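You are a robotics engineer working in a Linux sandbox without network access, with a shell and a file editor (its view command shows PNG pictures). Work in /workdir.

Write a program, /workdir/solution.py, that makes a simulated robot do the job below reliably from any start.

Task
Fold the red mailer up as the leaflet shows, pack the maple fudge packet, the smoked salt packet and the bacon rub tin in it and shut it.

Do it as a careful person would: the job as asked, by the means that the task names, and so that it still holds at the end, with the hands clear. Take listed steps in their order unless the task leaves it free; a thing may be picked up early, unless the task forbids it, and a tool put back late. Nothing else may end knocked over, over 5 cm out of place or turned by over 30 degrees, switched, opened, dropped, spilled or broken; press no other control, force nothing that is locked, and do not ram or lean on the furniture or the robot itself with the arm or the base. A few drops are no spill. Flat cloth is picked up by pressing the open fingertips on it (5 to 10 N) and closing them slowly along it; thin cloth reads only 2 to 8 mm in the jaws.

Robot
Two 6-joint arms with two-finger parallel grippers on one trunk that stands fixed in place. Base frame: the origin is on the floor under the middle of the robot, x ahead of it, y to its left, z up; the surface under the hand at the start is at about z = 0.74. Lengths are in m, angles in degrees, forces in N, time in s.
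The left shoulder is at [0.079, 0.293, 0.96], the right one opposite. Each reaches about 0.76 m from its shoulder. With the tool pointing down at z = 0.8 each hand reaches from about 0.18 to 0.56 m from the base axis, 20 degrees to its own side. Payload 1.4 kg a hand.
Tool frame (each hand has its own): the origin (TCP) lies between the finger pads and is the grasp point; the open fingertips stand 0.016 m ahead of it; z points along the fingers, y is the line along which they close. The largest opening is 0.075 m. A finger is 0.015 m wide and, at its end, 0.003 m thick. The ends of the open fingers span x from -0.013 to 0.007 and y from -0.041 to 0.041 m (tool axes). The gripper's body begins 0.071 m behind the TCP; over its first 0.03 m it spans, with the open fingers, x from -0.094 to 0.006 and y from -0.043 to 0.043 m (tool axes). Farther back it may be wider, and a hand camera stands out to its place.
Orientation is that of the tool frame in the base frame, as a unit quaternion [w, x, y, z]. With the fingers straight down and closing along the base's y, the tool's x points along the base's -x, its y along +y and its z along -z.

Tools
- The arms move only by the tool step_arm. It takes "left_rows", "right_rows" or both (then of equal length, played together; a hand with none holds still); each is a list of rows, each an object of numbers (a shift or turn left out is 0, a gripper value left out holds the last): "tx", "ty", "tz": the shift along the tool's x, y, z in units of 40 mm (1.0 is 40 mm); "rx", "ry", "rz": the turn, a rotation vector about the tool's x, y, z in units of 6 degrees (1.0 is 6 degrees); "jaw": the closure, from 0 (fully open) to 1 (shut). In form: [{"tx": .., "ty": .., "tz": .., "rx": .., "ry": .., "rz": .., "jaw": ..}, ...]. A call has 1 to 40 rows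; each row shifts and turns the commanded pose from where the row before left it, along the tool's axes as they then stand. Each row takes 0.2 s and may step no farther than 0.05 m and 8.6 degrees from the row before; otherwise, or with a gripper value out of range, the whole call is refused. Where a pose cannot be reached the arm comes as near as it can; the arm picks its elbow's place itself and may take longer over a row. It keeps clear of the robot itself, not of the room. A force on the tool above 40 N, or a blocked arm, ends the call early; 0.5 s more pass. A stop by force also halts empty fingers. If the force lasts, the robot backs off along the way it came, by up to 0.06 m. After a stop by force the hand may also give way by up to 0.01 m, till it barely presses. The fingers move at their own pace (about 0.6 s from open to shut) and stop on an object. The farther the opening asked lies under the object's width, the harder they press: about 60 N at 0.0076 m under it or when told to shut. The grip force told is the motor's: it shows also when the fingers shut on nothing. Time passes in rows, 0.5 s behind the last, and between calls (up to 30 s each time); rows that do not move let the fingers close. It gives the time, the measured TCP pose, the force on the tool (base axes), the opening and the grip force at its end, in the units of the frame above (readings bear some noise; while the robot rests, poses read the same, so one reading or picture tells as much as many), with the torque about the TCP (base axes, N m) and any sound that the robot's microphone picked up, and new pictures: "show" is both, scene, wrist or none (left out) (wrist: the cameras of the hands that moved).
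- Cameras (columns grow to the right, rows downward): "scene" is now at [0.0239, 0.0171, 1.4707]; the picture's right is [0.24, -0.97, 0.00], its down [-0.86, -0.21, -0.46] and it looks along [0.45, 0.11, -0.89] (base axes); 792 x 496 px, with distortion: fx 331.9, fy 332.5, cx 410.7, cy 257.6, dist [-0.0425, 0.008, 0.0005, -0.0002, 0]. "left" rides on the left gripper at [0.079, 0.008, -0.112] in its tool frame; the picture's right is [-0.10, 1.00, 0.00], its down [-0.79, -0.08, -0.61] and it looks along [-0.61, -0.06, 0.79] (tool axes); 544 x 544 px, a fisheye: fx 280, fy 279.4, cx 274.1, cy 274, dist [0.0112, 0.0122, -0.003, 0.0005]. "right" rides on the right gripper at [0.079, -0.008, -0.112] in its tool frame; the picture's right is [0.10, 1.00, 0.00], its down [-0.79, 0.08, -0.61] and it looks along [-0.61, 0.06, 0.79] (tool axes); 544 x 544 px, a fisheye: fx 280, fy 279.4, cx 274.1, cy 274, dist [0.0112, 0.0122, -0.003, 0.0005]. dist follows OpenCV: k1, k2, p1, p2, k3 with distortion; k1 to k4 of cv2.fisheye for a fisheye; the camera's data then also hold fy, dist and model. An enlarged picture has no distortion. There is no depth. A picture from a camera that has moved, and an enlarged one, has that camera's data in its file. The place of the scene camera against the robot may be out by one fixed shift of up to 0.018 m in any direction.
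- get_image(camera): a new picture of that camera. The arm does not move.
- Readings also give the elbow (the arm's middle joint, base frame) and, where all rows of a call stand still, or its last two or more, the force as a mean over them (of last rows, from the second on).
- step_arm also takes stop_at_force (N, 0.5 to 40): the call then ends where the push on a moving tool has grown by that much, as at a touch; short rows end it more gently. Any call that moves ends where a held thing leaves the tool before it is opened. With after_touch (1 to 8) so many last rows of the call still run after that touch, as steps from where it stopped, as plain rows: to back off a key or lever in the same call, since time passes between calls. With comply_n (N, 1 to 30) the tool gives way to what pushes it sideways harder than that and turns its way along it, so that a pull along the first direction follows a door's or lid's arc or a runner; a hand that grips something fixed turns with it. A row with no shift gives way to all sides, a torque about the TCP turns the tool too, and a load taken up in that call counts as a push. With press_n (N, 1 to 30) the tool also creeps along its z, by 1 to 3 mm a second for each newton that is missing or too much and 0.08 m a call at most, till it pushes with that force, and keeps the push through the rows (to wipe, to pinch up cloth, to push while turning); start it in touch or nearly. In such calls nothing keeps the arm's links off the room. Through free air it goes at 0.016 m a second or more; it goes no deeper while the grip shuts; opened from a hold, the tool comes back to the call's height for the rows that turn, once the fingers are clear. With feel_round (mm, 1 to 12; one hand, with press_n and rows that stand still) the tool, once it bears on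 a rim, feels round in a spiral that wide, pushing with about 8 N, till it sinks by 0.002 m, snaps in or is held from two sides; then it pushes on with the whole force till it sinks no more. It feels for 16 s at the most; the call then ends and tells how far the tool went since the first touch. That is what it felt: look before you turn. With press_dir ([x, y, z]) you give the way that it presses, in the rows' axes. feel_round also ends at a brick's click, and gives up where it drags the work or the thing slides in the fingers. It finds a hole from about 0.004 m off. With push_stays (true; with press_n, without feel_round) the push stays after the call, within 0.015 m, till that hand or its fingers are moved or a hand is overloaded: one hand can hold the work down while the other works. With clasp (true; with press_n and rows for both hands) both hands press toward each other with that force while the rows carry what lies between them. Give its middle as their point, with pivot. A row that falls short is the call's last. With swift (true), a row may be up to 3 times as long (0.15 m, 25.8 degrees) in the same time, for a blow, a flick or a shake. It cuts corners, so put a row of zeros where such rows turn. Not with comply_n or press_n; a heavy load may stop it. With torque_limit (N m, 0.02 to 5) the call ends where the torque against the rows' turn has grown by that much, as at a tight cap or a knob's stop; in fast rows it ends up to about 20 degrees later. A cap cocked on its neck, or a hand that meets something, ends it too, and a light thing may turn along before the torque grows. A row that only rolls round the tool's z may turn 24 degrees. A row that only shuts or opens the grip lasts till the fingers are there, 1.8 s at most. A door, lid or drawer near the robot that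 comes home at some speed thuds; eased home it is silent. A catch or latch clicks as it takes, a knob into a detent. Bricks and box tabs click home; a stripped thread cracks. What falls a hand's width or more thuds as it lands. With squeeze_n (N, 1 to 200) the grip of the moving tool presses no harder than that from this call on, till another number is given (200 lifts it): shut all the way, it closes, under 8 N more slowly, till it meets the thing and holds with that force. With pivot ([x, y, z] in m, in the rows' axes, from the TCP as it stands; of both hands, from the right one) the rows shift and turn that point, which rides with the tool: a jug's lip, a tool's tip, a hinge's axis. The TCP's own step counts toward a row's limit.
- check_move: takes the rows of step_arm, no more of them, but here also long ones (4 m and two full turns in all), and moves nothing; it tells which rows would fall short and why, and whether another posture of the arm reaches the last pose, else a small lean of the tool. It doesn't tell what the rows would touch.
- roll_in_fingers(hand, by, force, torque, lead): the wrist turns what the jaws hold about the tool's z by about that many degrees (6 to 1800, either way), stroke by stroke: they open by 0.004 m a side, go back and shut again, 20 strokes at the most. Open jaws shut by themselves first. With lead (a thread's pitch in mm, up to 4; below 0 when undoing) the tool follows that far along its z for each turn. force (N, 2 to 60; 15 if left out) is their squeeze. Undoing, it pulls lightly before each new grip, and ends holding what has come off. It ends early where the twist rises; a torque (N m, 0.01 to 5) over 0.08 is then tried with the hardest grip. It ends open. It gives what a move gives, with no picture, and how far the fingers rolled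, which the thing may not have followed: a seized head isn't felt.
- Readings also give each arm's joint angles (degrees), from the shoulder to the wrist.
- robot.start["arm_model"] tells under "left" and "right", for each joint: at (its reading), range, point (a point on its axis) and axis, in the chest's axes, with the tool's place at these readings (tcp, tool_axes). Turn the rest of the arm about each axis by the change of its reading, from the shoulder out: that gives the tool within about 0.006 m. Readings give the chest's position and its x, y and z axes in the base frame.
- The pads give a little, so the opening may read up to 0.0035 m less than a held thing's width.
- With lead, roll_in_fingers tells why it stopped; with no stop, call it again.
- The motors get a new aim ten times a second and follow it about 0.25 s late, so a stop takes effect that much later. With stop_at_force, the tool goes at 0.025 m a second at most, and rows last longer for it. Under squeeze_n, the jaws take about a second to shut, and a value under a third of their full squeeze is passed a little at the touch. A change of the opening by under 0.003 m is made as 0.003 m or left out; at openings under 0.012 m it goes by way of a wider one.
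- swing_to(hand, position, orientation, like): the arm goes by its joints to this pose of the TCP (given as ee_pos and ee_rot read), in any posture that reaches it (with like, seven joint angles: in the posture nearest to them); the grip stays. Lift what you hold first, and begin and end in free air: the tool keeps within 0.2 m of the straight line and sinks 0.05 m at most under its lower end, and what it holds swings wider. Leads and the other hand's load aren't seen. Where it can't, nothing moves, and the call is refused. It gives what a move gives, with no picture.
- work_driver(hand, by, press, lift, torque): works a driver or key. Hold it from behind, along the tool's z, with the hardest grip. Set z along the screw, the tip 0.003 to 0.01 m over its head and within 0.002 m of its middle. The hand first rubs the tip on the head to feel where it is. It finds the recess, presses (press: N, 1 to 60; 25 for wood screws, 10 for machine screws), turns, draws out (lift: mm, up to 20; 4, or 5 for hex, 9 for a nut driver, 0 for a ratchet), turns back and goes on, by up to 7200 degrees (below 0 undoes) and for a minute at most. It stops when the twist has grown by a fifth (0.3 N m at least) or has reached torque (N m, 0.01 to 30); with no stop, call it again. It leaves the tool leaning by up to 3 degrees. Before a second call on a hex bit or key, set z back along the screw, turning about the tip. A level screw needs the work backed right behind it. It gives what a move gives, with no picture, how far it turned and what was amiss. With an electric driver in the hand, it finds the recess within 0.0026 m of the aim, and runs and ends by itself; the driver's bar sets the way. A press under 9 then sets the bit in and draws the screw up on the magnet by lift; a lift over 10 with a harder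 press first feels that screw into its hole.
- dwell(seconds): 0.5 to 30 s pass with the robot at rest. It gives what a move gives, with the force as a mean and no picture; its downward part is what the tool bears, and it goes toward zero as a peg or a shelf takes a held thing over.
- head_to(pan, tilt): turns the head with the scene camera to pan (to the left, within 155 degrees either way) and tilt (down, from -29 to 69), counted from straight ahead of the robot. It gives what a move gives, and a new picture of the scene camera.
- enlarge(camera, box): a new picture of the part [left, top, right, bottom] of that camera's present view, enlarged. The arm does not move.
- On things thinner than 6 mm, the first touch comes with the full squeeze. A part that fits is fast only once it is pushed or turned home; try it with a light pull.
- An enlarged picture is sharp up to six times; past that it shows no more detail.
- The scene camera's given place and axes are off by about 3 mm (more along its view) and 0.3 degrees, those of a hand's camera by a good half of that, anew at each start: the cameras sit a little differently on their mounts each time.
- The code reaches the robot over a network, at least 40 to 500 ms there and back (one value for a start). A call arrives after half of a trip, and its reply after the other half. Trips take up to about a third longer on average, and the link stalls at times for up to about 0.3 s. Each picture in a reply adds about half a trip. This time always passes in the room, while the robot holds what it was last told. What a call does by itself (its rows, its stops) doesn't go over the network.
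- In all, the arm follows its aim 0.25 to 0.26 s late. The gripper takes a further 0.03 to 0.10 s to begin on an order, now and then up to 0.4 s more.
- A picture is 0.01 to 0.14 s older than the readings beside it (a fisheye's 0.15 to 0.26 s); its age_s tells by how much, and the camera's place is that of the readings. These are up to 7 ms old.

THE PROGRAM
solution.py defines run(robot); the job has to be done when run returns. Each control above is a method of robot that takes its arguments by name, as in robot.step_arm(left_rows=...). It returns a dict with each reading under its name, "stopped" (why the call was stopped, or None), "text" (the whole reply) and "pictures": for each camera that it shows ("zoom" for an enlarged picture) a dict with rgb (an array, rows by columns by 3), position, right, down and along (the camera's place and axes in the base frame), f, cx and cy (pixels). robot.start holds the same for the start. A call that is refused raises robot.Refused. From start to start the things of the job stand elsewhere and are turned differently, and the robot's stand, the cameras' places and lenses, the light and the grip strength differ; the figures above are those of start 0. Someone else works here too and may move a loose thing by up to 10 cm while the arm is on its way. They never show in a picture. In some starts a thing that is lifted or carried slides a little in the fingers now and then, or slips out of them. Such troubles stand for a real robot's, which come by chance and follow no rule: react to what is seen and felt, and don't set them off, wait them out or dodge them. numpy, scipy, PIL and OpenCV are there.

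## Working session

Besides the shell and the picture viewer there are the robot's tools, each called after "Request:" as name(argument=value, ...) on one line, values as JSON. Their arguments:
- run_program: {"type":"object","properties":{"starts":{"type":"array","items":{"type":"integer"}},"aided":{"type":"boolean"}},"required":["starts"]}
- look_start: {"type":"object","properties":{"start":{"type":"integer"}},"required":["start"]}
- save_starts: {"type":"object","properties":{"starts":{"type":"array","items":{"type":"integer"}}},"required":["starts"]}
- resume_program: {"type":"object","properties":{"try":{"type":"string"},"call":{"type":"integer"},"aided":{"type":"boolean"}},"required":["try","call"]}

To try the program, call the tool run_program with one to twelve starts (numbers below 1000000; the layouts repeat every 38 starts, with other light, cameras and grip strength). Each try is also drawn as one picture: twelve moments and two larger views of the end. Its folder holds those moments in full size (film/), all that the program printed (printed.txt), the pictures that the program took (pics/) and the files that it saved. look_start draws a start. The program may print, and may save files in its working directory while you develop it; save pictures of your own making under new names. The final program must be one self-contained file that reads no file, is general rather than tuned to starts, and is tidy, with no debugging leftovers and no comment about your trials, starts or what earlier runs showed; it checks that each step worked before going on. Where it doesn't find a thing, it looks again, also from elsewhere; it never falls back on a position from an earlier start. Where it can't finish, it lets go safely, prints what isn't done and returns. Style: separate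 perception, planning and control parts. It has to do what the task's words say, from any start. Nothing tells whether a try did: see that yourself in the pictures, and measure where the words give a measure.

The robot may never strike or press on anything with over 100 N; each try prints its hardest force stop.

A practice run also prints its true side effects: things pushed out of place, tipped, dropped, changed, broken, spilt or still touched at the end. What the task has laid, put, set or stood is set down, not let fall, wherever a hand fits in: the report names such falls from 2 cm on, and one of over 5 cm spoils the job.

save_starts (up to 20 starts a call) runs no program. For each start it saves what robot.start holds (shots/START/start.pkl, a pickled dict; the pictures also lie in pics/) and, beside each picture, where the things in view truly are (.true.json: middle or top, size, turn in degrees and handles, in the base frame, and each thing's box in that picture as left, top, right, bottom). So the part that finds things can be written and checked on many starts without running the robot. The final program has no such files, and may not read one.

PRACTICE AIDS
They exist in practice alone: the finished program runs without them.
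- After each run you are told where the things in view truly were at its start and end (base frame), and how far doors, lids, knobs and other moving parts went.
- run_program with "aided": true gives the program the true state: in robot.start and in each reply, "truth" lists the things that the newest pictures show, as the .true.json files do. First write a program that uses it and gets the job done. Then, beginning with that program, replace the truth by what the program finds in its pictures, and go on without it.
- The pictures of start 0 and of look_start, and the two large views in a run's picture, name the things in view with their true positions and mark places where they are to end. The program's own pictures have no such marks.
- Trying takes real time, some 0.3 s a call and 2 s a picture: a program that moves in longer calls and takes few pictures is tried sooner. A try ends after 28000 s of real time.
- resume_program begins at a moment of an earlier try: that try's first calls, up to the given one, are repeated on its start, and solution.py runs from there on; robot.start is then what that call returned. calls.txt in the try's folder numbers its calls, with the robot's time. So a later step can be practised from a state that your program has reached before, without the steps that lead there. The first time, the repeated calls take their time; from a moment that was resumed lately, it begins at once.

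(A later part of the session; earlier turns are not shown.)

View /workdir/view/a.png

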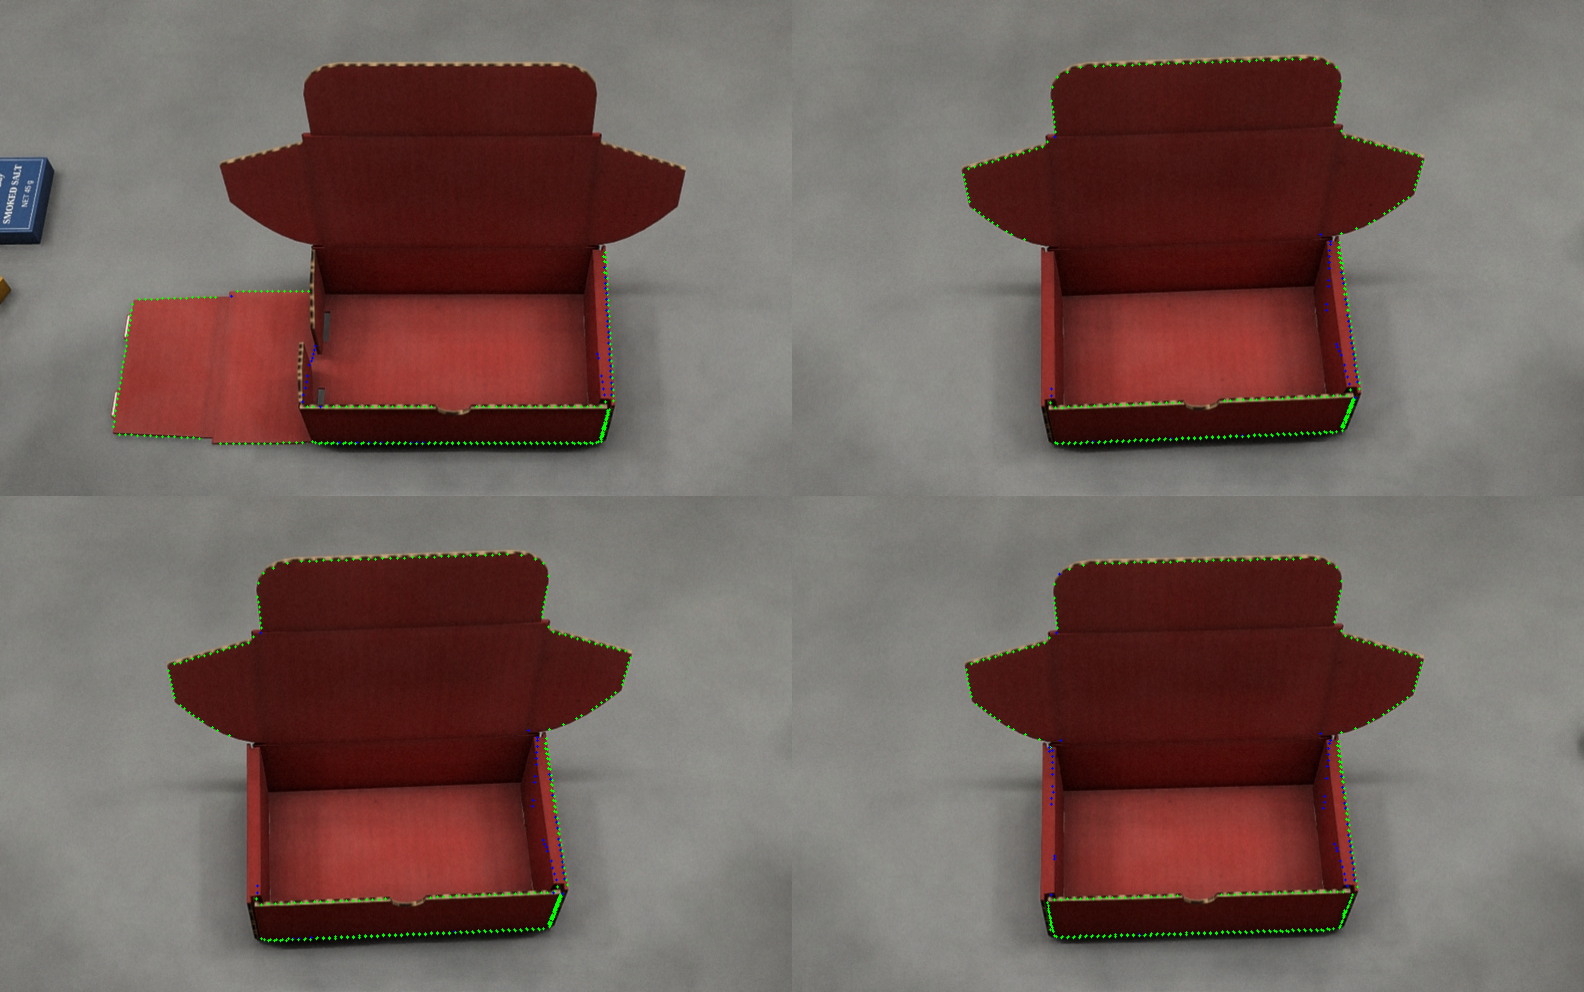

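```bash
cd /workdir/dev; wc -l src/*; cat src/60_job.py
```

```text
   154 src/00_head.py
   170 src/10_model.py
   262 src/20_control.py
   364 src/30_vision.py
   269 src/35_sight.py
   241 src/40_paths.py
   189 src/45_room.py
   181 src/50_hands.py
   572 src/60_job.py
  2402 total
# ==========================================================================================
# The job
# ==========================================================================================

class Job:
    """The steps of the job. Each is checked in a picture, and tried again till it has worked."""

    MAIN_GRIP = FrontGrip(RIGHT, 32, 32, RIGHT, 24)
    HOLDING_GRIPS = {side: FrontGrip(side, side * 50, 32, side) for side in (LEFT, RIGHT)}

    def __init__(self, robot):
        self.robot, self.body = robot, Body(robot)
        self.sight = Sight(robot, self.body.arms)
        self.hands, self.tracker = Hands(self.body, self.sight), self.sight.tracker
        self.packed = set()

    def angle(self, crease):
        return self.tracker.angles[crease]

    def measured(self, crease, *others):
        self.sight.measure(crease, *others)
        return self.angle(crease)

    def achieve(self, aim, done, act, tries=4):
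        """Act till `done` tells that the aim is reached."""
        for attempt in range(tries + 1):
            try:
                if done():
                    return
                if attempt < tries:
                    self.say(aim)  #dev
                    act()
            except Setback as setback:
                print(f"While trying to {aim}: {setback}")
                self.hands.back_off()
        raise Failure(f"could not {aim}")

    # ---------------------------------------------------------------- looking round

    def survey(self):
        for side in (LEFT, RIGHT):
            self.body.travel(SIDE_NAME[side], [Hands.resting_way(side)])
        for pan in (0, 25, -25):
            self.robot.head_to(pan=pan, tilt=62)
            if self.sight.find_mailer(anywhere=True):
                return self.sight.map_table()
        raise Failure("the mailer was not found")

    def find_items(self, items):
        """Look for the items from the head, and for any that is missing from the hands."""
        hands, sight = self.hands, self.sight
        hands.stand_by(*(side for side in (LEFT, RIGHT) if side != hands.holder))
        picture = sight.picture("scene")
        missing = [item for item in items if not sight.find_item(item, picture)]
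        for (x, y), side in itertools.product(((330, 380), (440, 200)), (LEFT, RIGHT)):
            if missing:
                hands.let_go()
                hands.travel(side, Way(Pose((x, -side * y, 220), turn(Z, -90) @ stance(side, 0, 15, -90)), width=OPEN), WORLD)
                picture = sight.picture(SIDE_NAME[side])
                missing = [item for item in missing if not sight.find_item(item, picture)]
                hands.stand_by(side)
        if missing:
            raise Setback(f"the {missing[0].name} was not found")

    # ---------------------------------------------------------------- moving things about

    def move_aside(self, item, zone):
        """Put an item down outside the zone, where it is easy to take."""
        hands, here = self.hands, self.sight.items[item]
        hands.let_go()
        plan = parking(hands.room(item), self.sight, item, zone)
        if plan is None:
            shift = parking_spots(self.sight, item, zone, LEFT if here.p[1] > 0 else RIGHT)[0] - here.p
            return hands.drag(item, shift * 90 / max(norm(shift), 90))
        grasp, place = plan
        self.say(f"park {item.name} {here.p} {here.yaw:.0f} -> {place.p} {place.yaw:.0f}")  #dev
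        hands.pick_up(item, grasp)
        hands.set_down(item, grasp, place, 40, 24)

    def clear(self, zone):
        """Take the items out of a zone."""
        distances, loose = BENCH.distances(BENCH.mask(zone)), [item for item in ITEMS if item not in self.packed]

        def in_the_way():
            places = self.sight.items
            return [item for item in loose if distances[BENCH.cells(places[item](item.outline))].min() < 14]

        def is_clear():
            self.find_items(loose)
            return not in_the_way()

        self.achieve("clear the table", is_clear, lambda: self.move_aside(in_the_way()[0], zone), 9)

    def flat_place(self):
        return working_place(self.sight.table, -112, FLAT_ZONE)

    def box_place(self):
        return working_place(self.sight.table, -90, BOX_ZONE)

    def make_room(self, goal):
        """Clear the items off the mailer's way to a place."""
        zone = swept(self.tracker, route(self.sight.table, self.tracker.place, goal)) + list(map(self.box_place(), BOX_ZONE))
        self.clear(zone + list(map(self.flat_place(), FLAT_ZONE)) if self.angle("back wall") < 60 else zone)

    def shift_mailer(self, goal, last_grip):
        """Slide the mailer by its front wall to a place. It ends held with the last grip."""
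        hands = self.hands
        for _ in range(6):
            self.make_room(goal)
            grip, places = farthest_carry(self.body.arms, route(self.sight.table, self.tracker.place, goal), last_grip)
            hands.pinch(grip)
            if norm(self.tracker.place.p - places[0].p) < 30:
                ways = [slack(grip.pinch(90), 6 * Z).seen_from(place) for place in places]
                self.tracker.expect_place(places[len(places) // 2], 40, 15)
                hands.move(grip.side, ways + [grip.pinch(90).seen_from(places[-1])], WORLD, step=16, swing=4, rest=2)
                hands.check_pinch(grip.side, "front wall")
                self.tracker.expect_place(places[-1], 6, 3)
                self.say(f"carried {grip.side} {grip.x} {len(places)} to {places[-1].p} {places[-1].yaw:.0f}")  #dev
                if grip is last_grip and norm(places[-1].twist_to(goal)) < 1e-3:
                    return self.sight.measure()
            hands.let_go()
            self.sight.measure("front wall")
        raise Setback("the mailer could not be brought to its place")

    # ---------------------------------------------------------------- front and back wall

    def bite(self, grip):
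        """Close the fingers across the low front wall and roll it up."""
        hands, side, first, roll = self.hands, grip.side, self.angle("front wall"), 28
        span, (down, forward) = 66 * cos(first), (21, 7) if first < 9 else (BITE_DOWN, 5)
        climb = grip.climb(first, roll, 14) if first > 5 else []
        try:
            hands.move(side, [slack(grip.bite(0), 6 * Z), grip.bite(0), grip.bite(0, OPEN, down, 0, -2),
                              grip.bite(0, OPEN, down, forward / 2, -2)], step=8, rest=2)
            hands.move(side, [grip.bite(0, span + 2, down, forward, -1, span - 8)], rest=4, squeeze_n=18)
            hands.move(side, [grip.bite(angle, span, down, forward * (1 - angle / 40), min(5.5, 2 * angle))
                              for angle in (1, 2, 3.5, 6, 9, 13, 18, 23, roll)])
            if climb:
                hands.move(side, climb, rest=2, squeeze_n=200)
            self.body.wait(3)
            release = [slack(way, width=min(way.width + 30, OPEN)) for way in climb[::-2]]
            release += [grip.bite(angle, width=OPEN) for angle in (24, 12)]
        except Blocked:
            release = [Way(self.tracker.place.inverse() @ hands.arm(side).goal, width=OPEN)]
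        hands.move(side, release + [grip.bite(2, width=OPEN)], step=20, rest=0, squeeze_n=200)
        self.tracker.expect_angle("front wall", float(np.interp(first, [0, 10, 21], [10, 25, 62])), 9)

    def raise_front_wall(self):
        """Work the flat front wall up with one hand, in bites that each take a deeper hold of it."""
        hands, arms, goal = self.hands, self.body.arms, self.flat_place()
        self.make_room(goal)
        grip, ease = biting_grip(arms, self.tracker.place, front_grips())
        self.say(f"bite grip {grip.side} {grip.x} ease {ease:.0f}")  #dev
        shift = goal(BLANK_MIDDLE.p) - self.tracker.place(BLANK_MIDDLE.p)
        if ease < 9 and norm(shift) > 25:
            return hands.drag(None, 55 * unit(shift))
        side, origin = grip.side, self.tracker.place.p
        hands.come_to(side, slack(grip.bite(0), 90 * Z, OPEN))
        for _ in range(5):
            hands.move(side, [slack(grip.bite(0), (25 + self.angle("front wall") / 2) * Z, OPEN)], rest=2)
            self.sight.look(SIDE_NAME[side], "front wall")
            self.say(f"bite {self.angle('front wall'):.1f} {changes(self)}")  #dev
            if (self.angle("front wall") > 45 or norm(self.tracker.place.p - origin) > 45
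                    or biting_grip(arms, self.tracker.place, [grip])[1] < min(4, ease - 3)):
                break
            self.bite(grip)
        hands.withdraw(side, 50 * Z)
        hands.stand_by(side)

    def crease_front_wall(self):
        """Bend the front wall well past upright, so that it stays up."""
        grip = self.MAIN_GRIP
        self.hands.move(RIGHT, [grip.pinch(angle, 6) for angle in steps(90, 146, 8)], rest=2)
        self.note("overbent")  #dev
        self.body.wait(8)
        self.hands.move(RIGHT, [grip.pinch(angle, 3) for angle in (130, 115, 100, 90)], swing=7, rest=2)
        self.sight.measure()

    def start_back_wall(self):
        """Tip the bottom up by the front wall, while the other hand holds the back wall down."""
        hands, grip = self.hands, self.MAIN_GRIP
        self.shift_mailer(self.flat_place(), grip)
        self.crease_front_wall()
        hands.press(LEFT, (-66, 74), stance(LEFT, 30, 0, 0), 19)

        def tipped(angle, lift):
            way = grip.pinch(90 - angle / 6, -lift)
            return way.seen_from(Pose.hinged(PANELS["back wall"].hinge, -X, angle))

        hands.move(RIGHT, [tipped(angle, 3) for angle in steps(0, 34, 6)], rest=2)
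        self.note("tipped")  #dev
        self.body.wait(6)
        hands.move(RIGHT, [tipped(angle, 0) for angle in (24, 12)], rest=0)
        hands.withdraw(LEFT, 50 * Z, 60 * Z - 50 * X)
        self.tracker.expect_angle("back wall", 9, 5)
        self.tracker.tipped = True
        hands.let_go()
        hands.stand_by(LEFT)

    def lift_back_wall(self):
        """Wedge a finger under the lid's wing and lift it, while the other hand holds the bottom."""
        hands, last = self.hands, 86
        hands.press(LEFT, (-45, -4), stance(LEFT, 15, 15, 0), 18)
        self.sight.measure()

        def way(angle):
            R = stance(RIGHT, *between({13: (54, 0, -90), 30: (58, -5, -90), 60: (58, -20, -90)}, angle))
            return push("right lid wing", {"back wall": angle}, (118, 186), R, crease="back wall")

        floor = standing_on(vec(118, 188, 1), way(0).pose.R)
        hands.come_to(RIGHT, Way(floor.shifted(50 * X + 50 * Z), width=0))
        hands.move(RIGHT, [Way(floor.shifted(45 * X + 10 * Z)), Way(floor.shifted(35 * X + 2 * Z)), Way(floor, -2 * X)]
                   + [way(angle) for angle in steps(16, last, 7)], step=9, rest=2)
        self.note("lifted")  #dev
        self.body.wait(6)
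        hands.move(RIGHT, [slack(way(angle)) for angle in steps(last, 42, 15)], step=16, rest=0)
        hands.withdraw(RIGHT, 50 * X, 80 * Z + 20 * X)
        hands.withdraw(LEFT, 80 * Z, 40 * Z - 80 * X)
        self.tracker.expect_angle("back wall", 42, 8)
        self.tracker.expect_angle("right lid wing", 10, 6)
        hands.stand_by(RIGHT, LEFT)

    def crease_back_wall(self):
        """Push the lid over till the back wall is well past upright, while the other hand holds a side."""
        hands, last = self.hands, 156
        hands.press(LEFT, (-200, 10), stance(LEFT, 20, 15, -70), 22)

        def way(angle):
            x, y, *lean = between({70: (64, 250, 55, 0), 86: (45, 245, 45, -10), 100: (25, 206, 35, -15),
                                   118: (25, 172, 25, -15), 130: (25, 135, 20, -12), 140: (25, 108, 20, -10)}, angle)
            name = "tuck flap" if y > 229 else "lid" if y > 119 else "back wall"
            return push(name, {"back wall": angle}, (x, y), stance(RIGHT, *lean, -90), crease="back wall")

        first = self.angle("back wall")
        begin = slack(way(first), -14 * unit(way(first).force), 0)
        hands.travel(RIGHT, slack(begin, 50 * X + 10 * Z))
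        hands.move(RIGHT, [begin] + [way(angle) for angle in steps(first, last, 4)], step=12, rest=2)
        self.note("pushed")  #dev
        self.body.wait(8)
        hands.move(RIGHT, [slack(way(angle)) for angle in steps(last, 78, 12)], step=18, rest=0)
        hands.withdraw(RIGHT, 50 * Z + 30 * X)
        hands.withdraw(LEFT, 90 * Z)
        for name, angle in (("back wall", 86), ("front wall", 75), ("lid", 5), ("left back ear", -12), ("right back ear", -12)):
            self.tracker.expect_angle(name, angle, 7)
        hands.stand_by(RIGHT, LEFT)

    def fold_front_wall(self):
        self.achieve("raise the front wall", lambda: self.measured("front wall") > 42, self.raise_front_wall, 10)

    def fold_back_wall(self):
        def act():
            angle = self.angle("back wall")
            step = self.start_back_wall if angle < 5 else self.lift_back_wall if angle < 30 else self.crease_back_wall
            step()

        self.achieve("raise the back wall", lambda: self.measured("back wall", "front wall") > 74, act, 8)

    # ---------------------------------------------------------------- ears and sides

    def hold_for(self, side, down=10):
        """Have the mailer at its place, with the other hand holding it while this side is worked on."""
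        grip, goal = self.HOLDING_GRIPS[-side], self.box_place()
        if self.hands.grip != grip:
            self.hands.let_go()
            self.sight.measure("front wall")
            twist = self.tracker.place.twist_to(goal)
            if norm(twist[:3]) > 22 or np.degrees(norm(twist[3:])) > 6:
                self.shift_mailer(goal, grip)
            else:
                self.make_room(goal)
        self.hands.pinch(grip, down)

    def swing_ear(self, side, wall):
        hands, name = self.hands, part(side, f"{wall} ear")
        self.hold_for(side)
        flat = wall == "back" and self.angle(name) < 40
        stances, last = EAR_STANCES["back, flat" if flat else wall], 102 if flat else 156

        def way(angle):
            return ear_way(side, wall, stances, self.tracker.angles, angle)

        def clear_of_ear(angle):
            return slack(way(angle), -12 * unit(way(angle).force), 0)

        aside, first = side * 45 * X if wall == "back" else side * 15 * X + 50 * Z, self.angle(name)
        hands.come_to(side, slack(clear_of_ear(first), aside + 30 * Z))
        hands.move(side, [slack(clear_of_ear(first), aside), clear_of_ear(first)]
                   + [way(angle) for angle in steps(first, last, 10)], step=10, rest=2)
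        self.body.wait(3)
        rest = 0.58 * last
        hands.move(side, [slack(way(angle)) for angle in steps(last, rest - 15, 20)], step=16, rest=0)
        hands.withdraw(side, side * 45 * X + 10 * Z, side * 15 * X + 50 * Z)
        self.tracker.expect_angle(name, rest, 8)
        self.tracker.expect_angle("back wall", self.angle("back wall"), 5)

    def fold_ears(self, side):
        for wall in ("back", "front"):
            name = part(side, f"{wall} ear")
            self.achieve(f"turn the {name} in", lambda: self.measured(name) > 80, lambda: self.swing_ear(side, wall), 5)
        self.hands.stand_by(side)

    def straighten_lid(self, side):
        """Pinch the lid with its wing, right the back wall and lean the lid back."""
        hands = self.hands
        self.hold_for(side)
        stages = {0: (self.angle("back wall"), self.angle("lid")), 1: (97, LID_BACK)}

        def angles(share):
            return dict(zip(("back wall", "lid"), between(stages, share)))

        hands.come_to(side, lid_pinch(side, "lid", angles(0), 60, 110))
        hands.move(side, [lid_pinch(side, "lid", angles(0))], step=16)
        hands.move(side, [lid_pinch(side, "lid", angles(0), 0)], rest=3)
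        hands.check_pinch(side, "lid")
        self.note("lid pinched")  #dev
        hands.move(side, [bending_way(side, "lid", angles(share), -share) for share in steps(0, 1, 0.2)], rest=2)
        self.note("lid bent")  #dev
        self.body.wait(3)
        hands.move(side, [bending_way(side, "lid", angles(0.8), -0.4), lid_pinch(side, "lid", angles(0.55)),
                          lid_pinch(side, "lid", angles(0.55), 50)], rest=1)
        hands.move(side, [lid_pinch(side, "lid", angles(0.55), back=110)], step=20, rest=0)
        for name, angle in (("back wall", 88), ("lid", -7), (part(side, "lid wing"), 3)):
            self.tracker.expect_angle(name, angle, 4)
        hands.stand_by(side)

    def lid_clears(self, side):
        """Whether the back wall is upright, and the lid's wing out of the way of this side's walls."""
        wing = part(side, "lid wing")
        self.sight.measure("back wall", "lid", wing)
        corners = fold(self.tracker.angles)[wing](PANELS[wing].outline)
        return self.angle("back wall") > 84 and corners[np.abs(corners[:, 0]) > 120, 1].min() > 56

    def side_angles(self, side):
        """The angle of a side's outer wall, and how far its inner wall is rolled against that."""
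        return self.angle(part(side, "outer wall")), self.angle(part(side, "wall top")) + self.angle(part(side, "inner wall"))

    def expect_side(self, side, outer, roll, spread):
        for name, angle in (("outer wall", outer), ("wall top", roll / 2), ("inner wall", roll / 2)):
            self.tracker.expect_angle(part(side, name), angle, spread)

    def raise_outer_wall(self, side):
        """Tip the mailer so that a finger gets under the side's far end, and lift that upright."""
        hands, grip = self.hands, self.HOLDING_GRIPS[-side]
        floor = Way(standing_on(vec(side * 216, -8, 1.5), outer_wall_way(side, 0).pose.R), width=0)
        hands.come_to(side, slack(floor, side * 45 * X + 45 * Z))
        hands.move(-side, [grip.pinch(86).seen_from(Pose.hinged(-side * 230 * X, -side * Y, 5))], rest=2)
        hands.move(side, [slack(floor, side * 42 * X + 10 * Z), slack(floor, side * 28 * X), floor], step=9)
        hands.move(-side, [grip.pinch(86), grip.pinch(86, 15)], step=8)
        self.note("wedged")  #dev
        hands.move(side, [outer_wall_way(side, angle) for angle in steps(14, 90, 8)], rest=2)
        self.note("outer up")  #dev

    def roll_side(self, side):
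        """Raise a side, from flat or from where it has sprung back to, and roll it over the ears."""
        hands, (outer, roll) = self.hands, self.side_angles(side)
        self.hold_for(side)
        if roll < 40:
            self.raise_outer_wall(side)
            ways = [roll_way(side, 90, angle) for angle in steps(0, 100, 10)]
        elif roll < 95:
            first = roll_way(side, outer, roll)
            hands.come_to(side, slack(first, 70 * Z + side * 20 * X))
            ways = [slack(first, -12 * unit(first.force))]
            ways += [roll_way(side, *between({0: (outer, roll, 0), 1: (90, 100, 0.7)}, share)) for share in steps(0, 1, 0.2)]
        else:
            first = righting_way(side, min(outer, 70), 0)
            hands.come_to(side, slack(first, -70 * first.pose.R[:, 2]))
            ways = [righting_way(side, *between({0: (min(outer, 70), 0), 1: (90, 1)}, share)) for share in steps(0, 1, 0.2)]
            ways += [righting_way(side, 90, 1, 147)]
        self.expect_side(side, 50, 100, 20)
        hands.move(side, ways, step=9)
        self.note("half rolled")  #dev
        hands.check_lag(side, 26)
        hands.move(side, [roll_way(side, 90, angle) for angle in (115, 130, 145, 160, 175)], step=7, rest=2)
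        self.note("rolled")  #dev

    def squeeze_wall(self, side, heard):
        """Squeeze a rolled wall flat and bear down on it, twisting so that the pads slip and the tabs sink in."""
        hands = self.hands
        hands.move(side, [squeezing_way(side, 0)], rest=5, squeeze_n=10)
        hands.let_go()
        self.note(f"held {hands.arm(side).width:.1f}")  #dev
        hands.move(side, [squeezing_way(side, 0)], rest=6, squeeze_n=32)
        self.note(f"pinched {hands.arm(side).width:.1f}")  #dev
        if not 6.5 < hands.arm(side).width < 12:
            raise Setback("the wall is not rolled round the ears")
        height = 18
        for _ in range(5):
            hands.move(side, [squeezing_way(side, 0, height, 24, twist) for twist in (-8, 10)], rest=1, squeeze_n=9)
            height -= hands.lag(side)[2]
            self.note(f"stroked {hands.arm(side).width:.1f} z{height:.0f} {hands.arm(side).sensed_force}")  #dev
            if self.body.clicks >= heard or height < 2:
                break
        hands.move(side, [squeezing_way(side, 0, max(height, 0) + 5)], rest=1)
        hands.move(side, [squeezing_way(side, 44, max(height, 0) + 5)], rest=1, squeeze_n=200)
        hands.withdraw(side, 85 * Z - 35 * Y)
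        self.expect_side(side, 90, 180, 6)
        for wall in ("front", "back"):
            self.tracker.expect_angle(part(side, f"{wall} ear"), 90, 2)

    def seat_tabs(self, side, heard):
        """Press on the top of a rolled wall till the count of clicks is reached."""
        hands = self.hands
        hands.let_go()
        hands.come_to(side, slack(seating_way(side, 0, 0), 45 * Z))
        for y in (0, -24, 24):
            touch = seating_way(side, y, 0)
            hands.move(side, [slack(touch, 10 * Z), touch, seating_way(side, y, 22)], step=10, rest=3)
            self.note(f"pressed {y} {self.body.clicks - heard}")  #dev
            hands.move(side, [touch, slack(touch, 12 * Z)], rest=0)
            if self.body.clicks >= heard:
                break
        hands.withdraw(side, 40 * Z)

    def fold_side(self, side):
        hands, heard = self.hands, self.body.clicks + 2
        self.achieve("straighten the lid", lambda: self.lid_clears(side), lambda: self.straighten_lid(side), 3)

        def is_rolled():
            hands.stand_by(side)
            self.sight.measure(part(side, "outer wall"), part(side, "inner wall"))
            outer, roll = self.side_angles(side)
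            return outer > 80 and roll > 160

        def act():
            if is_rolled():
                hands.let_go()
                hands.come_to(side, slack(squeezing_way(side, 44), 85 * Z - 35 * Y))
                hands.move(side, [squeezing_way(side, 44)], rest=2)
            else:
                self.roll_side(side)
            self.squeeze_wall(side, heard)
            if self.body.clicks >= heard or is_rolled():
                self.seat_tabs(side, heard)
            hands.stand_by(side)

        self.achieve(f"fold the {SIDE_NAME[side]} side", lambda: self.body.clicks >= heard, act, 6)
        self.expect_side(side, 90, 180, 2)

    # ---------------------------------------------------------------- packing

    def lies_in_mailer(self, item):
        """Whether an item lies inside, clear of where the lid's wings and the tuck flap come down."""
        x, y, _ = self.tracker.place.inverse()(self.sight.items[item](item.outline)).T
        return np.abs(x).max() < 90 and y.min() > -53 and y.max() < 66

    def put_in(self, item):
        hands, box = self.hands, self.tracker.place
        here, room, spot = self.sight.items[item], hands.room(item), SLOTS[item]
        eases = {grasp: min(room.grasp_ease(grasp, here), hands.arm(grasp.side).ease(
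            [grasp.way().seen_from(box @ packing_place(item, grasp, spot))])) for grasp in packing_grasps(item)}
        grasp = max(eases, key=eases.get)
        if eases[grasp] < 3:
            return self.move_aside(item, [box(rectangle(-170, 170, -130, 130))])
        hands.pick_up(item, grasp)
        place = packing_place(item, grasp, spot)
        hands.travel(grasp.side, slack(grasp.way().seen_from(place), 84 * Z), held=item)
        self.sight.look(SIDE_NAME[grasp.side])
        hands.set_down(item, grasp, self.tracker.place @ place, 84, 8)
        hands.stand_by(grasp.side)

    def pack(self):
        def is_in(item):
            self.sight.measure()
            if not (item in self.sight.items and self.lies_in_mailer(item)
                    and self.sight.check_item(item, self.sight.mailer_picture())):
                self.find_items([item])
            self.item_note(item)  #dev
            return self.lies_in_mailer(item)

        for item in SLOTS:
            self.achieve(f"pack the {item.name}", lambda: is_in(item), lambda: self.put_in(item), 7)
            self.packed.add(item)

    # ---------------------------------------------------------------- the lid

    def swing_wing(self, side):
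        hands, name, last = self.hands, part(side, "lid wing"), 160
        self.hold_for(side, 15)

        def way(angle):
            return wing_way(side, self.tracker.angles, angle)

        def clear_of_wing(angle):
            return slack(way(angle), -14 * unit(way(angle).force), 0)

        first = self.angle(name)
        hands.come_to(side, slack(clear_of_wing(first), side * 45 * X))
        middle = max(first + 10, 70)
        hands.move(side, [clear_of_wing(first)] + [way(angle) for angle in steps(first, middle, 10)], step=10, rest=2)
        self.note(f"{name} half")  #dev
        hands.check_lag(side, 30)
        hands.move(side, [way(angle) for angle in steps(middle, last, 10)], step=10, rest=2)
        self.note(f"{name} pushed from {first:.0f}")  #dev
        self.body.wait(4)
        rest = 0.6 * last
        hands.move(side, [slack(way(angle)) for angle in steps(last, rest - 15, 20)], step=16, rest=0)
        hands.withdraw(side, side * 45 * X + 20 * Z)
        self.tracker.expect_angle(name, rest, 8)
        self.tracker.expect_angle("lid", self.angle("lid"), 4)
        hands.stand_by(side)

    def bend_tuck(self, side):
        hands, name, last = self.hands, "tuck flap", 84
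        hands.hold_down(-side)
        first = self.angle("lid"), self.angle(name)
        stages = {0: first, 1: (min(first[0], -6), last), 2: (min(first[0], -3), 0.55 * last)}

        def angles(at):
            return {**self.tracker.angles, **dict(zip(("lid", name), between(stages, at)))}

        hands.come_to(side, lid_pinch(side, name, angles(0), 50, 70))
        hands.move(side, [lid_pinch(side, name, angles(0), 50, back) for back in (35, 0)], rest=2)
        hands.move(side, [lid_pinch(side, name, angles(0), 0)], rest=3)
        hands.check_pinch(side, name)
        self.note("tuck pinched")  #dev
        hands.move(side, [bending_way(side, name, angles(at), min(1, 3 * at)) for at in steps(0, 1, 0.1)], rest=2)
        self.note("tuck bent")  #dev
        self.body.wait(5)
        hands.move(side, [bending_way(side, name, angles(at), 2 - at) for at in steps(1, 2, 0.34)]
                   + [lid_pinch(side, name, angles(2), 30)], rest=1)
        hands.move(side, [lid_pinch(side, name, angles(2), back=60)], step=16, rest=0)
        self.tracker.expect_angle("lid", stages[2][0], 6)
        self.tracker.expect_angle(name, stages[2][1], 8)
        hands.stand_by(side)

    def shut_lid(self, side):
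        hands = self.hands
        hands.hold_down(-side)
        lid, rest = self.angle("lid"), self.angle("tuck flap")

        def way(lid, tuck):
            return closing_way(side, self.tracker.angles, lid, tuck, rest)

        behind = vec(0, cos(lid + rest), sin(lid + rest))
        hands.come_to(side, slack(way(lid, rest), 15 * behind + 12 * Z + side * 110 * X))
        hands.move(side, [slack(way(lid, rest), 12 * behind), way(lid, rest)], step=10, rest=0)
        stages = [(12, 54), (22, 75), (35, 96), (46, 112), (50, 116), (58, 118), (67, 114)]
        stages = dict(enumerate([(lid, rest)] + [stage for stage in stages if stage[0] > min(lid, 40) and stage[1] > rest]))
        lead = np.zeros(3)
        for k in range(len(stages) - 1):
            ways = [way(*between(stages, at)) for at in np.linspace(k, k + 1, 5)[1:]]
            hands.move(side, [Way(way.pose.shifted(lead), way.force, way.width) for way in ways], step=8, rest=3)
            self.note(f"closing {stages[k + 1]} lead {lead} lag {hands.lag(side) - lead}")  #dev
            lead = np.clip(lead + 0.8 * (hands.lag(side) - lead), -20, 20) * (Y + Z)
        hands.move(side, [lid_way(side, self.tracker.angles, 68)], step=5, rest=2)
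        self.note("released")  #dev
        hands.move(side, [lid_way(side, self.tracker.angles, angle, 1.5) for angle in steps(68, 90, 5)]
                   + [lid_way(side, self.tracker.angles, 90, 2.5)], step=8, rest=2)
        self.body.wait(8)
        for name in ("lid", "tuck flap"):
            self.tracker.expect_angle(name, 90, 3)
        hands.withdraw(side, 60 * Z)
        hands.stand_by(side)
        hands.let_go()

    def fold_wings(self):
        for side in (LEFT, RIGHT):
            name = part(side, "lid wing")
            self.achieve(f"turn the {name} in", lambda: self.measured(name) > 88, lambda: self.swing_wing(side))

    def fold_tuck(self):
        def is_bent():
            self.sight.measure("lid", "tuck flap")
            return self.angle("tuck flap") > 28

        self.achieve("bend the tuck flap", is_bent, lambda: self.bend_tuck(RIGHT))

    def shut(self):
        self.achieve("shut the lid", lambda: self.measured("lid", "tuck flap") > 84, lambda: self.shut_lid(RIGHT), 3)
```

```bash
cd /workdir/dev; cat src/40_paths.py; cat stages.py; cat build.sh
```

```text
# ==========================================================================================
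# Planning: paths of the hands in the mailer's frame
# ==========================================================================================

def stance(side, inward, forward, camera):
    """Axes of a hand that comes from one side and points down, leaning inward and toward the lid.

    The bearing of its camera is counted from straight outward toward the lid.
    """
    z = unit(vec(-side * tan(inward), tan(forward), -1))
    x = vec(side * cos(camera), sin(camera), 0)
    x = unit(x - Z * (x @ z) / z[2])
    return np.stack([x, cross(z, x), z], 1)


def finger_edges():
    """Points on the long edges of one finger, whose inner face lies at y = 0."""
    back = np.arange(0, 60.1, 0.5)
    slant, thickness = np.interp(back, [0, 27, 60], [-5.5, -28, -56]), np.interp(back, [0, 27, 60], [3, 7, 19])
    return np.vstack([np.c_[x + 0 * back, y + 0 * back, -back] for x in (6.5, slant) for y in (0, thickness)])


FINGER = finger_edges()
SHUT_FINGERS = np.vstack([FINGER, FINGER * [1, -1, 1]])


def one_finger(R, toward, width):
    """The edges of that finger of an open hand which lies toward a direction, and its end."""
    flip = vec(1, np.sign(R[:, 1] @ toward), 1)
    return (FINGER + width / 2 * Y) * flip, width / 2 * Y * flip


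def standing_on(point, R):
    """The pose in which the lowest corner of the fingers' ends touches the height of a point."""
    return Pose(point - Z * (SHUT_FINGERS @ R[2]).min(), R)


def push(name, angles, spot, R, sense=1, finger=(SHUT_FINGERS, np.zeros(3)), crease=None, effort=1.0):
    """The way in which a fingertip bears on a spot of a panel and bends a crease.

    With sense 1 the finger is on the panel's outer face and folds it up, with -1 on its inner face.
    """
    motions, (edges, end) = fold(angles), finger
    motion, crease = motions[name], crease or name
    spot = vec(*spot, CARD / 2)
    local = (edges - end) @ R.T @ motion.R + spot
    depth = (sense * (local[inside_outline(local, PANELS[name].outline), 2] - CARD / 2)).max() + CARD / 2
    normal = sense * motion.R[:, 2]
    lever = (spot - PANELS[crease].hinge) @ PANELS[crease].outward
    return Way(Pose(motion(spot) - depth * normal - R @ end, R), normal * effort * PANELS[crease].torque / lever)


def slack(way, shift=(0, 0, 0), width=None):
    """The same way without its force, and shifted."""
    return Way(way.pose.shifted(np.asarray(shift, float)), width=way.width if width is None else width)


class FrontGrip:
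    """Ways of a hand that closes across the front wall, at some x and with some lean along it."""

    DEPTH, LEAST_HOLD, HINGE = 62.5, 22.0, PANELS["front wall"].hinge

    def __init__(self, side, x, lean, camera, height=33.0):
        self.side, self.x, self.height, self.R = side, x, height, stance(camera, lean, 0, 0)
        self.corner = -(FINGER[:, [0, 2]] @ self.R[2, [0, 2]]).min()

    def bite(self, roll, span=OPEN, down=0.0, forward=0.0, lift=0.0, width=None):
        """One fingertip bears on the bottom; the other, `span` from it, lifts the wall by its edge."""
        rolled = turn(-X, roll - 2)
        tip, half = vec(self.x, -49, CARD + self.corner), rolled @ Y * span / 2
        near, far = vec(0, forward, -down), rolled @ Z * lift
        return Way(Pose(tip - half, rolled @ self.R), near + far, width, cross(half, near - far))

    def climb(self, first, roll, down):
        """The fingers close on the slanting wall and right it, one sliding up its inner face."""
        held, rolled, ways = self.DEPTH * sin(first), turn(-X, roll), []
        for width in steps(self.DEPTH * cos(first), np.sqrt(max(self.LEAST_HOLD ** 2 - held ** 2, 0)), 5):
            angle = np.degrees(np.arctan2(held, width))
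            offset = vec(self.x, width / 2 - self.DEPTH * cos(angle), self.DEPTH * sin(angle) + 1 + self.corner - held)
            ways.append(Way(Pose(self.HINGE + rolled @ offset, rolled @ self.R), -down * Z, max(width - 2, 0),
                            cross(rolled @ Y * width / 2, -down * Z) - X * PANELS["front wall"].torque))
        return ways

    def pinch(self, angle, down=0.0, width=None, height=None):
        """The fingers lie along the wall, their ends at the grip's height on it or at another."""
        rolled = turn(-X, angle - 90)
        torque = -X * PANELS["front wall"].torque * (angle > 95)
        return Way(Pose(self.HINGE + rolled @ vec(self.x, 0, height or self.height), rolled @ self.R), -down * Z, width, torque)


def front_grips():
    return [FrontGrip(*option) for option in itertools.product((LEFT, RIGHT), (-70, -32, 32, 70), (0, 15, 30), (-1, 1))]


class Fingertip:
    """Ways of a hand whose shut fingers stand on a point and come from some heading."""

    def __init__(self, side, heading, lean, camera):
        self.side, self.R = side, turn(Z, heading) @ stance(RIGHT, lean, 0, camera)

    def way(self, point, force=(0, 0, 0)):
        return Way(standing_on(point, self.R), force, 0)


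def fingertips():
    return [Fingertip(*option) for option in itertools.product((LEFT, RIGHT), range(0, 360, 30), (10, 35, 58), (-90, 90))]


class Grasp:
    """Ways of a hand that holds an item, in the item's frame. Its camera lies toward the heading."""

    def __init__(self, side, heading, lean, offset=0.0):
        self.side, self.heading = side, heading
        self.pose = Pose.flat(0, 0, heading) @ standing_on(vec(offset, 0, 3), stance(RIGHT, lean, 0, 0))

    def way(self, height=0.0, width=None, force=(0, 0, 0)):
        return Way(self.pose.shifted(height * Z), force, width)


# Where the items go in the mailer, in the order of packing.
SLOTS = {FUDGE: vec(-54, 4, CARD), TIN: vec(51, -5, CARD), SALT: vec(-4, 2, CARD)}


def headings(item):
    return range(0, 360, 30 if item.round else 180)


def packing_grasps(item):
    """Grasps that lean enough to pass between the front wall and the upright lid."""
    return [Grasp(side, heading, 26, SLOTS[item][1] + 7) for side in (LEFT, RIGHT) for heading in headings(item)]


def packing_place(item, grasp, spot):
    """How an item is let down on a spot: beside a wall it leans a little, so that the fingers clear that."""
    tilt = -13 * spot[0] / 54
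    return Pose(spot + item.width / 2 * abs(sin(tilt)) * Z, turn(Y, tilt) @ turn(Z, -90 - grasp.heading))


# How a hand stands while it swings an ear. The lid's wing hangs over a back ear, so that this
# takes two strokes: one from behind the wing and one from in front of it.
EAR_STANCES = {
    "front": {30: (30, 0, 0), 90: (30, 9, 0), 130: (30, 9, 0), 160: (30, 4, 0)},
    "back, flat": {0: (56, 0, -90)},
    "back": {40: (42, 30, 30), 70: (42, 22, 22), 125: (38, 25, 15), 160: (35, 30, 20)},
}


def ear_way(side, wall, stances, angles, angle):
    """The shut fingers swing an ear inward. A back ear is pushed low down, to spare its wall."""
    name, y = part(side, f"{wall} ear"), -92 if wall == "front" else np.interp(angle, [100, 140], [75, 69])
    return push(name, {**angles, name: angle}, (side * 135, y), stance(side, *between(stances, angle)), effort=0.65)


def outer_wall_way(side, angle):
    """The shut fingers lift a side's three panels by their far end."""
    x, *lean = between({10: (216, 52, 0), 45: (205, 52, 10), 90: (195, 35, 20)}, angle)
    crease = part(side, "outer wall")
    return push(part(side, "inner wall"), {crease: angle}, (side * x, -8), stance(side, *lean, -90), crease=crease)


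def roll_way(side, outer, roll, effort=1.0):
    """One finger of the open hand rolls the inner wall over, while the other backs the outer wall."""
    inward, width, reach = between({0: (30, 40, 32), 60: (28, 60, 37), 90: (22, 68, 42), 115: (18, 58, 45),
                                    140: (12, 46, 48), 165: (5, 30, 54), 180: (2, 22, 55)}, roll)
    R = stance(side, inward, 27, -90)
    angles = {part(side, "outer wall"): outer, part(side, "wall top"): roll / 2, part(side, "inner wall"): roll / 2}
    way = push(part(side, "inner wall"), angles, (side * (168 + reach), -8), R, finger=one_finger(R, -side * X, width), effort=effort)
    backing = np.clip((roll - 90) / 30, 0, 1) * way.force[0] * X
    return Way(way.pose, way.force - backing, width)


def righting_way(side, outer, effort, reach=132):
    """The outer finger of the open hand rights a side that has sprung open; the other passes over it."""
    R, name = stance(side, 18 + 0.9 * (90 - outer), 27, -90), part(side, "outer wall")
    way = push(name, {name: outer}, (side * reach, -8), R, finger=one_finger(R, side * X, OPEN), effort=effort)
    return Way(way.pose, way.force, OPEN)


def squeezing_way(side, width, height=25.0, down=0.0, twist=0.0):
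    """The fingers lie on the two faces of a rolled wall."""
    return Way(standing_on(vec(side * 95, -4, height), stance(side, 0, 27 + twist, -90)), -down * Z, width)


def seating_way(side, y, down):
    """The ends of the shut fingers lie across the top of a rolled wall."""
    return Way(standing_on(vec(side * 93, y, 68), stance(side, 0, 15, 0)), -down * Z, 0)


def wall_top_way(side):
    """The shut fingers stand on the top of a rolled wall."""
    R = stance(side, 38, 8, -90)
    heights = SHUT_FINGERS @ R[2]
    corner = SHUT_FINGERS[heights < heights.min() + 0.3].mean(0)
    return Way(Pose(vec(side * 95, -2, 66) - R @ corner, R), -18 * Z, 0)


def wing_way(side, angles, angle):
    """The shut fingers swing a wing of the upright lid inward."""
    name = part(side, "lid wing")
    lean = between({0: (55, 5, -35), 75: (48, 12, -10), 120: (38, 24, 5), 160: (32, 38, 0)}, angle)
    angles = {**angles, name: angle, "lid": angles["lid"] + 5 * cos(angle)}
    return push(name, angles, (side * 120, 161), stance(side, *lean), effort=np.interp(angle, [90, 140], [1, 0.55]))


def lid_pinch(side, name, angles, width=None, back=0.0):
    """The fingers lie on the two faces of the lid or the tuck flap, coming slantwise from one side."""
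    x, y, lean = {"lid": (62, 185, 55), "tuck flap": (60, 252, 64)}[name]
    along, across = -vec(side * sin(lean), cos(lean), 0), -side * Z
    flat = Pose(vec(side * x, y, CARD / 2) - back * along, np.stack([cross(across, along), across, along], 1))
    return Way(fold(angles)[name] @ flat, width=width)


def bending_way(side, name, angles, effort):
    """That pinch bends the panel's crease forward or backward, while a force spares the crease below it."""
    pose, panel = lid_pinch(side, name, angles).pose, PANELS[name]
    force = 1.1 * effort * panel.torque / norm(panel.hinge - PANELS[panel.parent].hinge) * Y
    crease = fold(angles)[name](panel.hinge) + pose.p[0] * X
    return Way(pose, force, None, effort * panel.torque * X + cross(crease - pose.p, force))


def closing_way(side, angles, lid, tuck, rest):
    """One finger of the open hand bends the tuck flap in; the other comes to bear on the lid's top."""
    angles, reach, width = {**angles, "lid": lid, "tuck flap": tuck}, 38, 43
    R = stance(side, *between({10: (28, 3), 22: (24, 5), 35: (20, 11), 48: (15, 14), 58: (12, 22), 67: (12, 32)}, lid), 0)
    way = push("tuck flap", angles, (0, 229.3 + reach), R, finger=one_finger(R, -Y, width))
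    motions = fold(angles)
    point = motions["tuck flap"](vec(0, 229.3 + reach, 0))
    arms = [point - motions[name](PANELS[name].hinge) for name in ("lid", "tuck flap")]
    torques = [PANELS["lid"].torque * np.clip(lid / 10, 0, 1),
               PANELS["tuck flap"].torque * np.clip((tuck - rest) / (0.85 * rest), 0, 1)]
    force = np.linalg.solve([[-arm[2], arm[1]] for arm in arms], torques)
    return Way(way.pose, vec(0, 0.7, 0.85) * vec(0, *force), width)


def lid_way(side, angles, lid, effort=1.0):
    """The far finger of the open hand presses the lid down."""
    R = stance(side, 12, np.interp(lid, [67, 90], [32, 20]), 0)
    way = push("lid", {**angles, "lid": lid}, (0, 191), R, finger=one_finger(R, Y, 68), effort=effort)
    return Way(way.pose, way.force, 68)


NOTES=True
try: V=variant()
except Exception: V=0
LID_BACK=-20;STROKE=((9,20),(6,22))[V%2];BITE_DOWN=(17,21)[V//2%2]
STAGES=[('survey',Job.survey),('front',Job.fold_front_wall),('back',Job.fold_back_wall),('ears_l',lambda J:J.fold_ears(LEFT)),('ears_r',lambda J:J.fold_ears(RIGHT)),
 ('side_r',lambda J:J.fold_side(RIGHT)),('side_l',lambda J:J.fold_side(LEFT)),('pack',Job.pack),('wings',Job.fold_wings),('flaps',Job.fold_tuck),('shut',Job.shut)]
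#!/bin/bash
# build.sh [RUN STAGE|- ] [STOP] : development build
cd /workdir/dev
{ cat src/*.py; cat devtail.py ${STAGEFILE:-stages.py}
if [ -n "$1" ] && [ "$1" != - ]; then echo "RESUME=('$1','$2')"; grep "=== $2 " ../runs/$1/log.txt >&2; else echo RESUME=None; fi; echo "STOP='$3'"; } > ../solution.py
python -m py_compile ../solution.py
```

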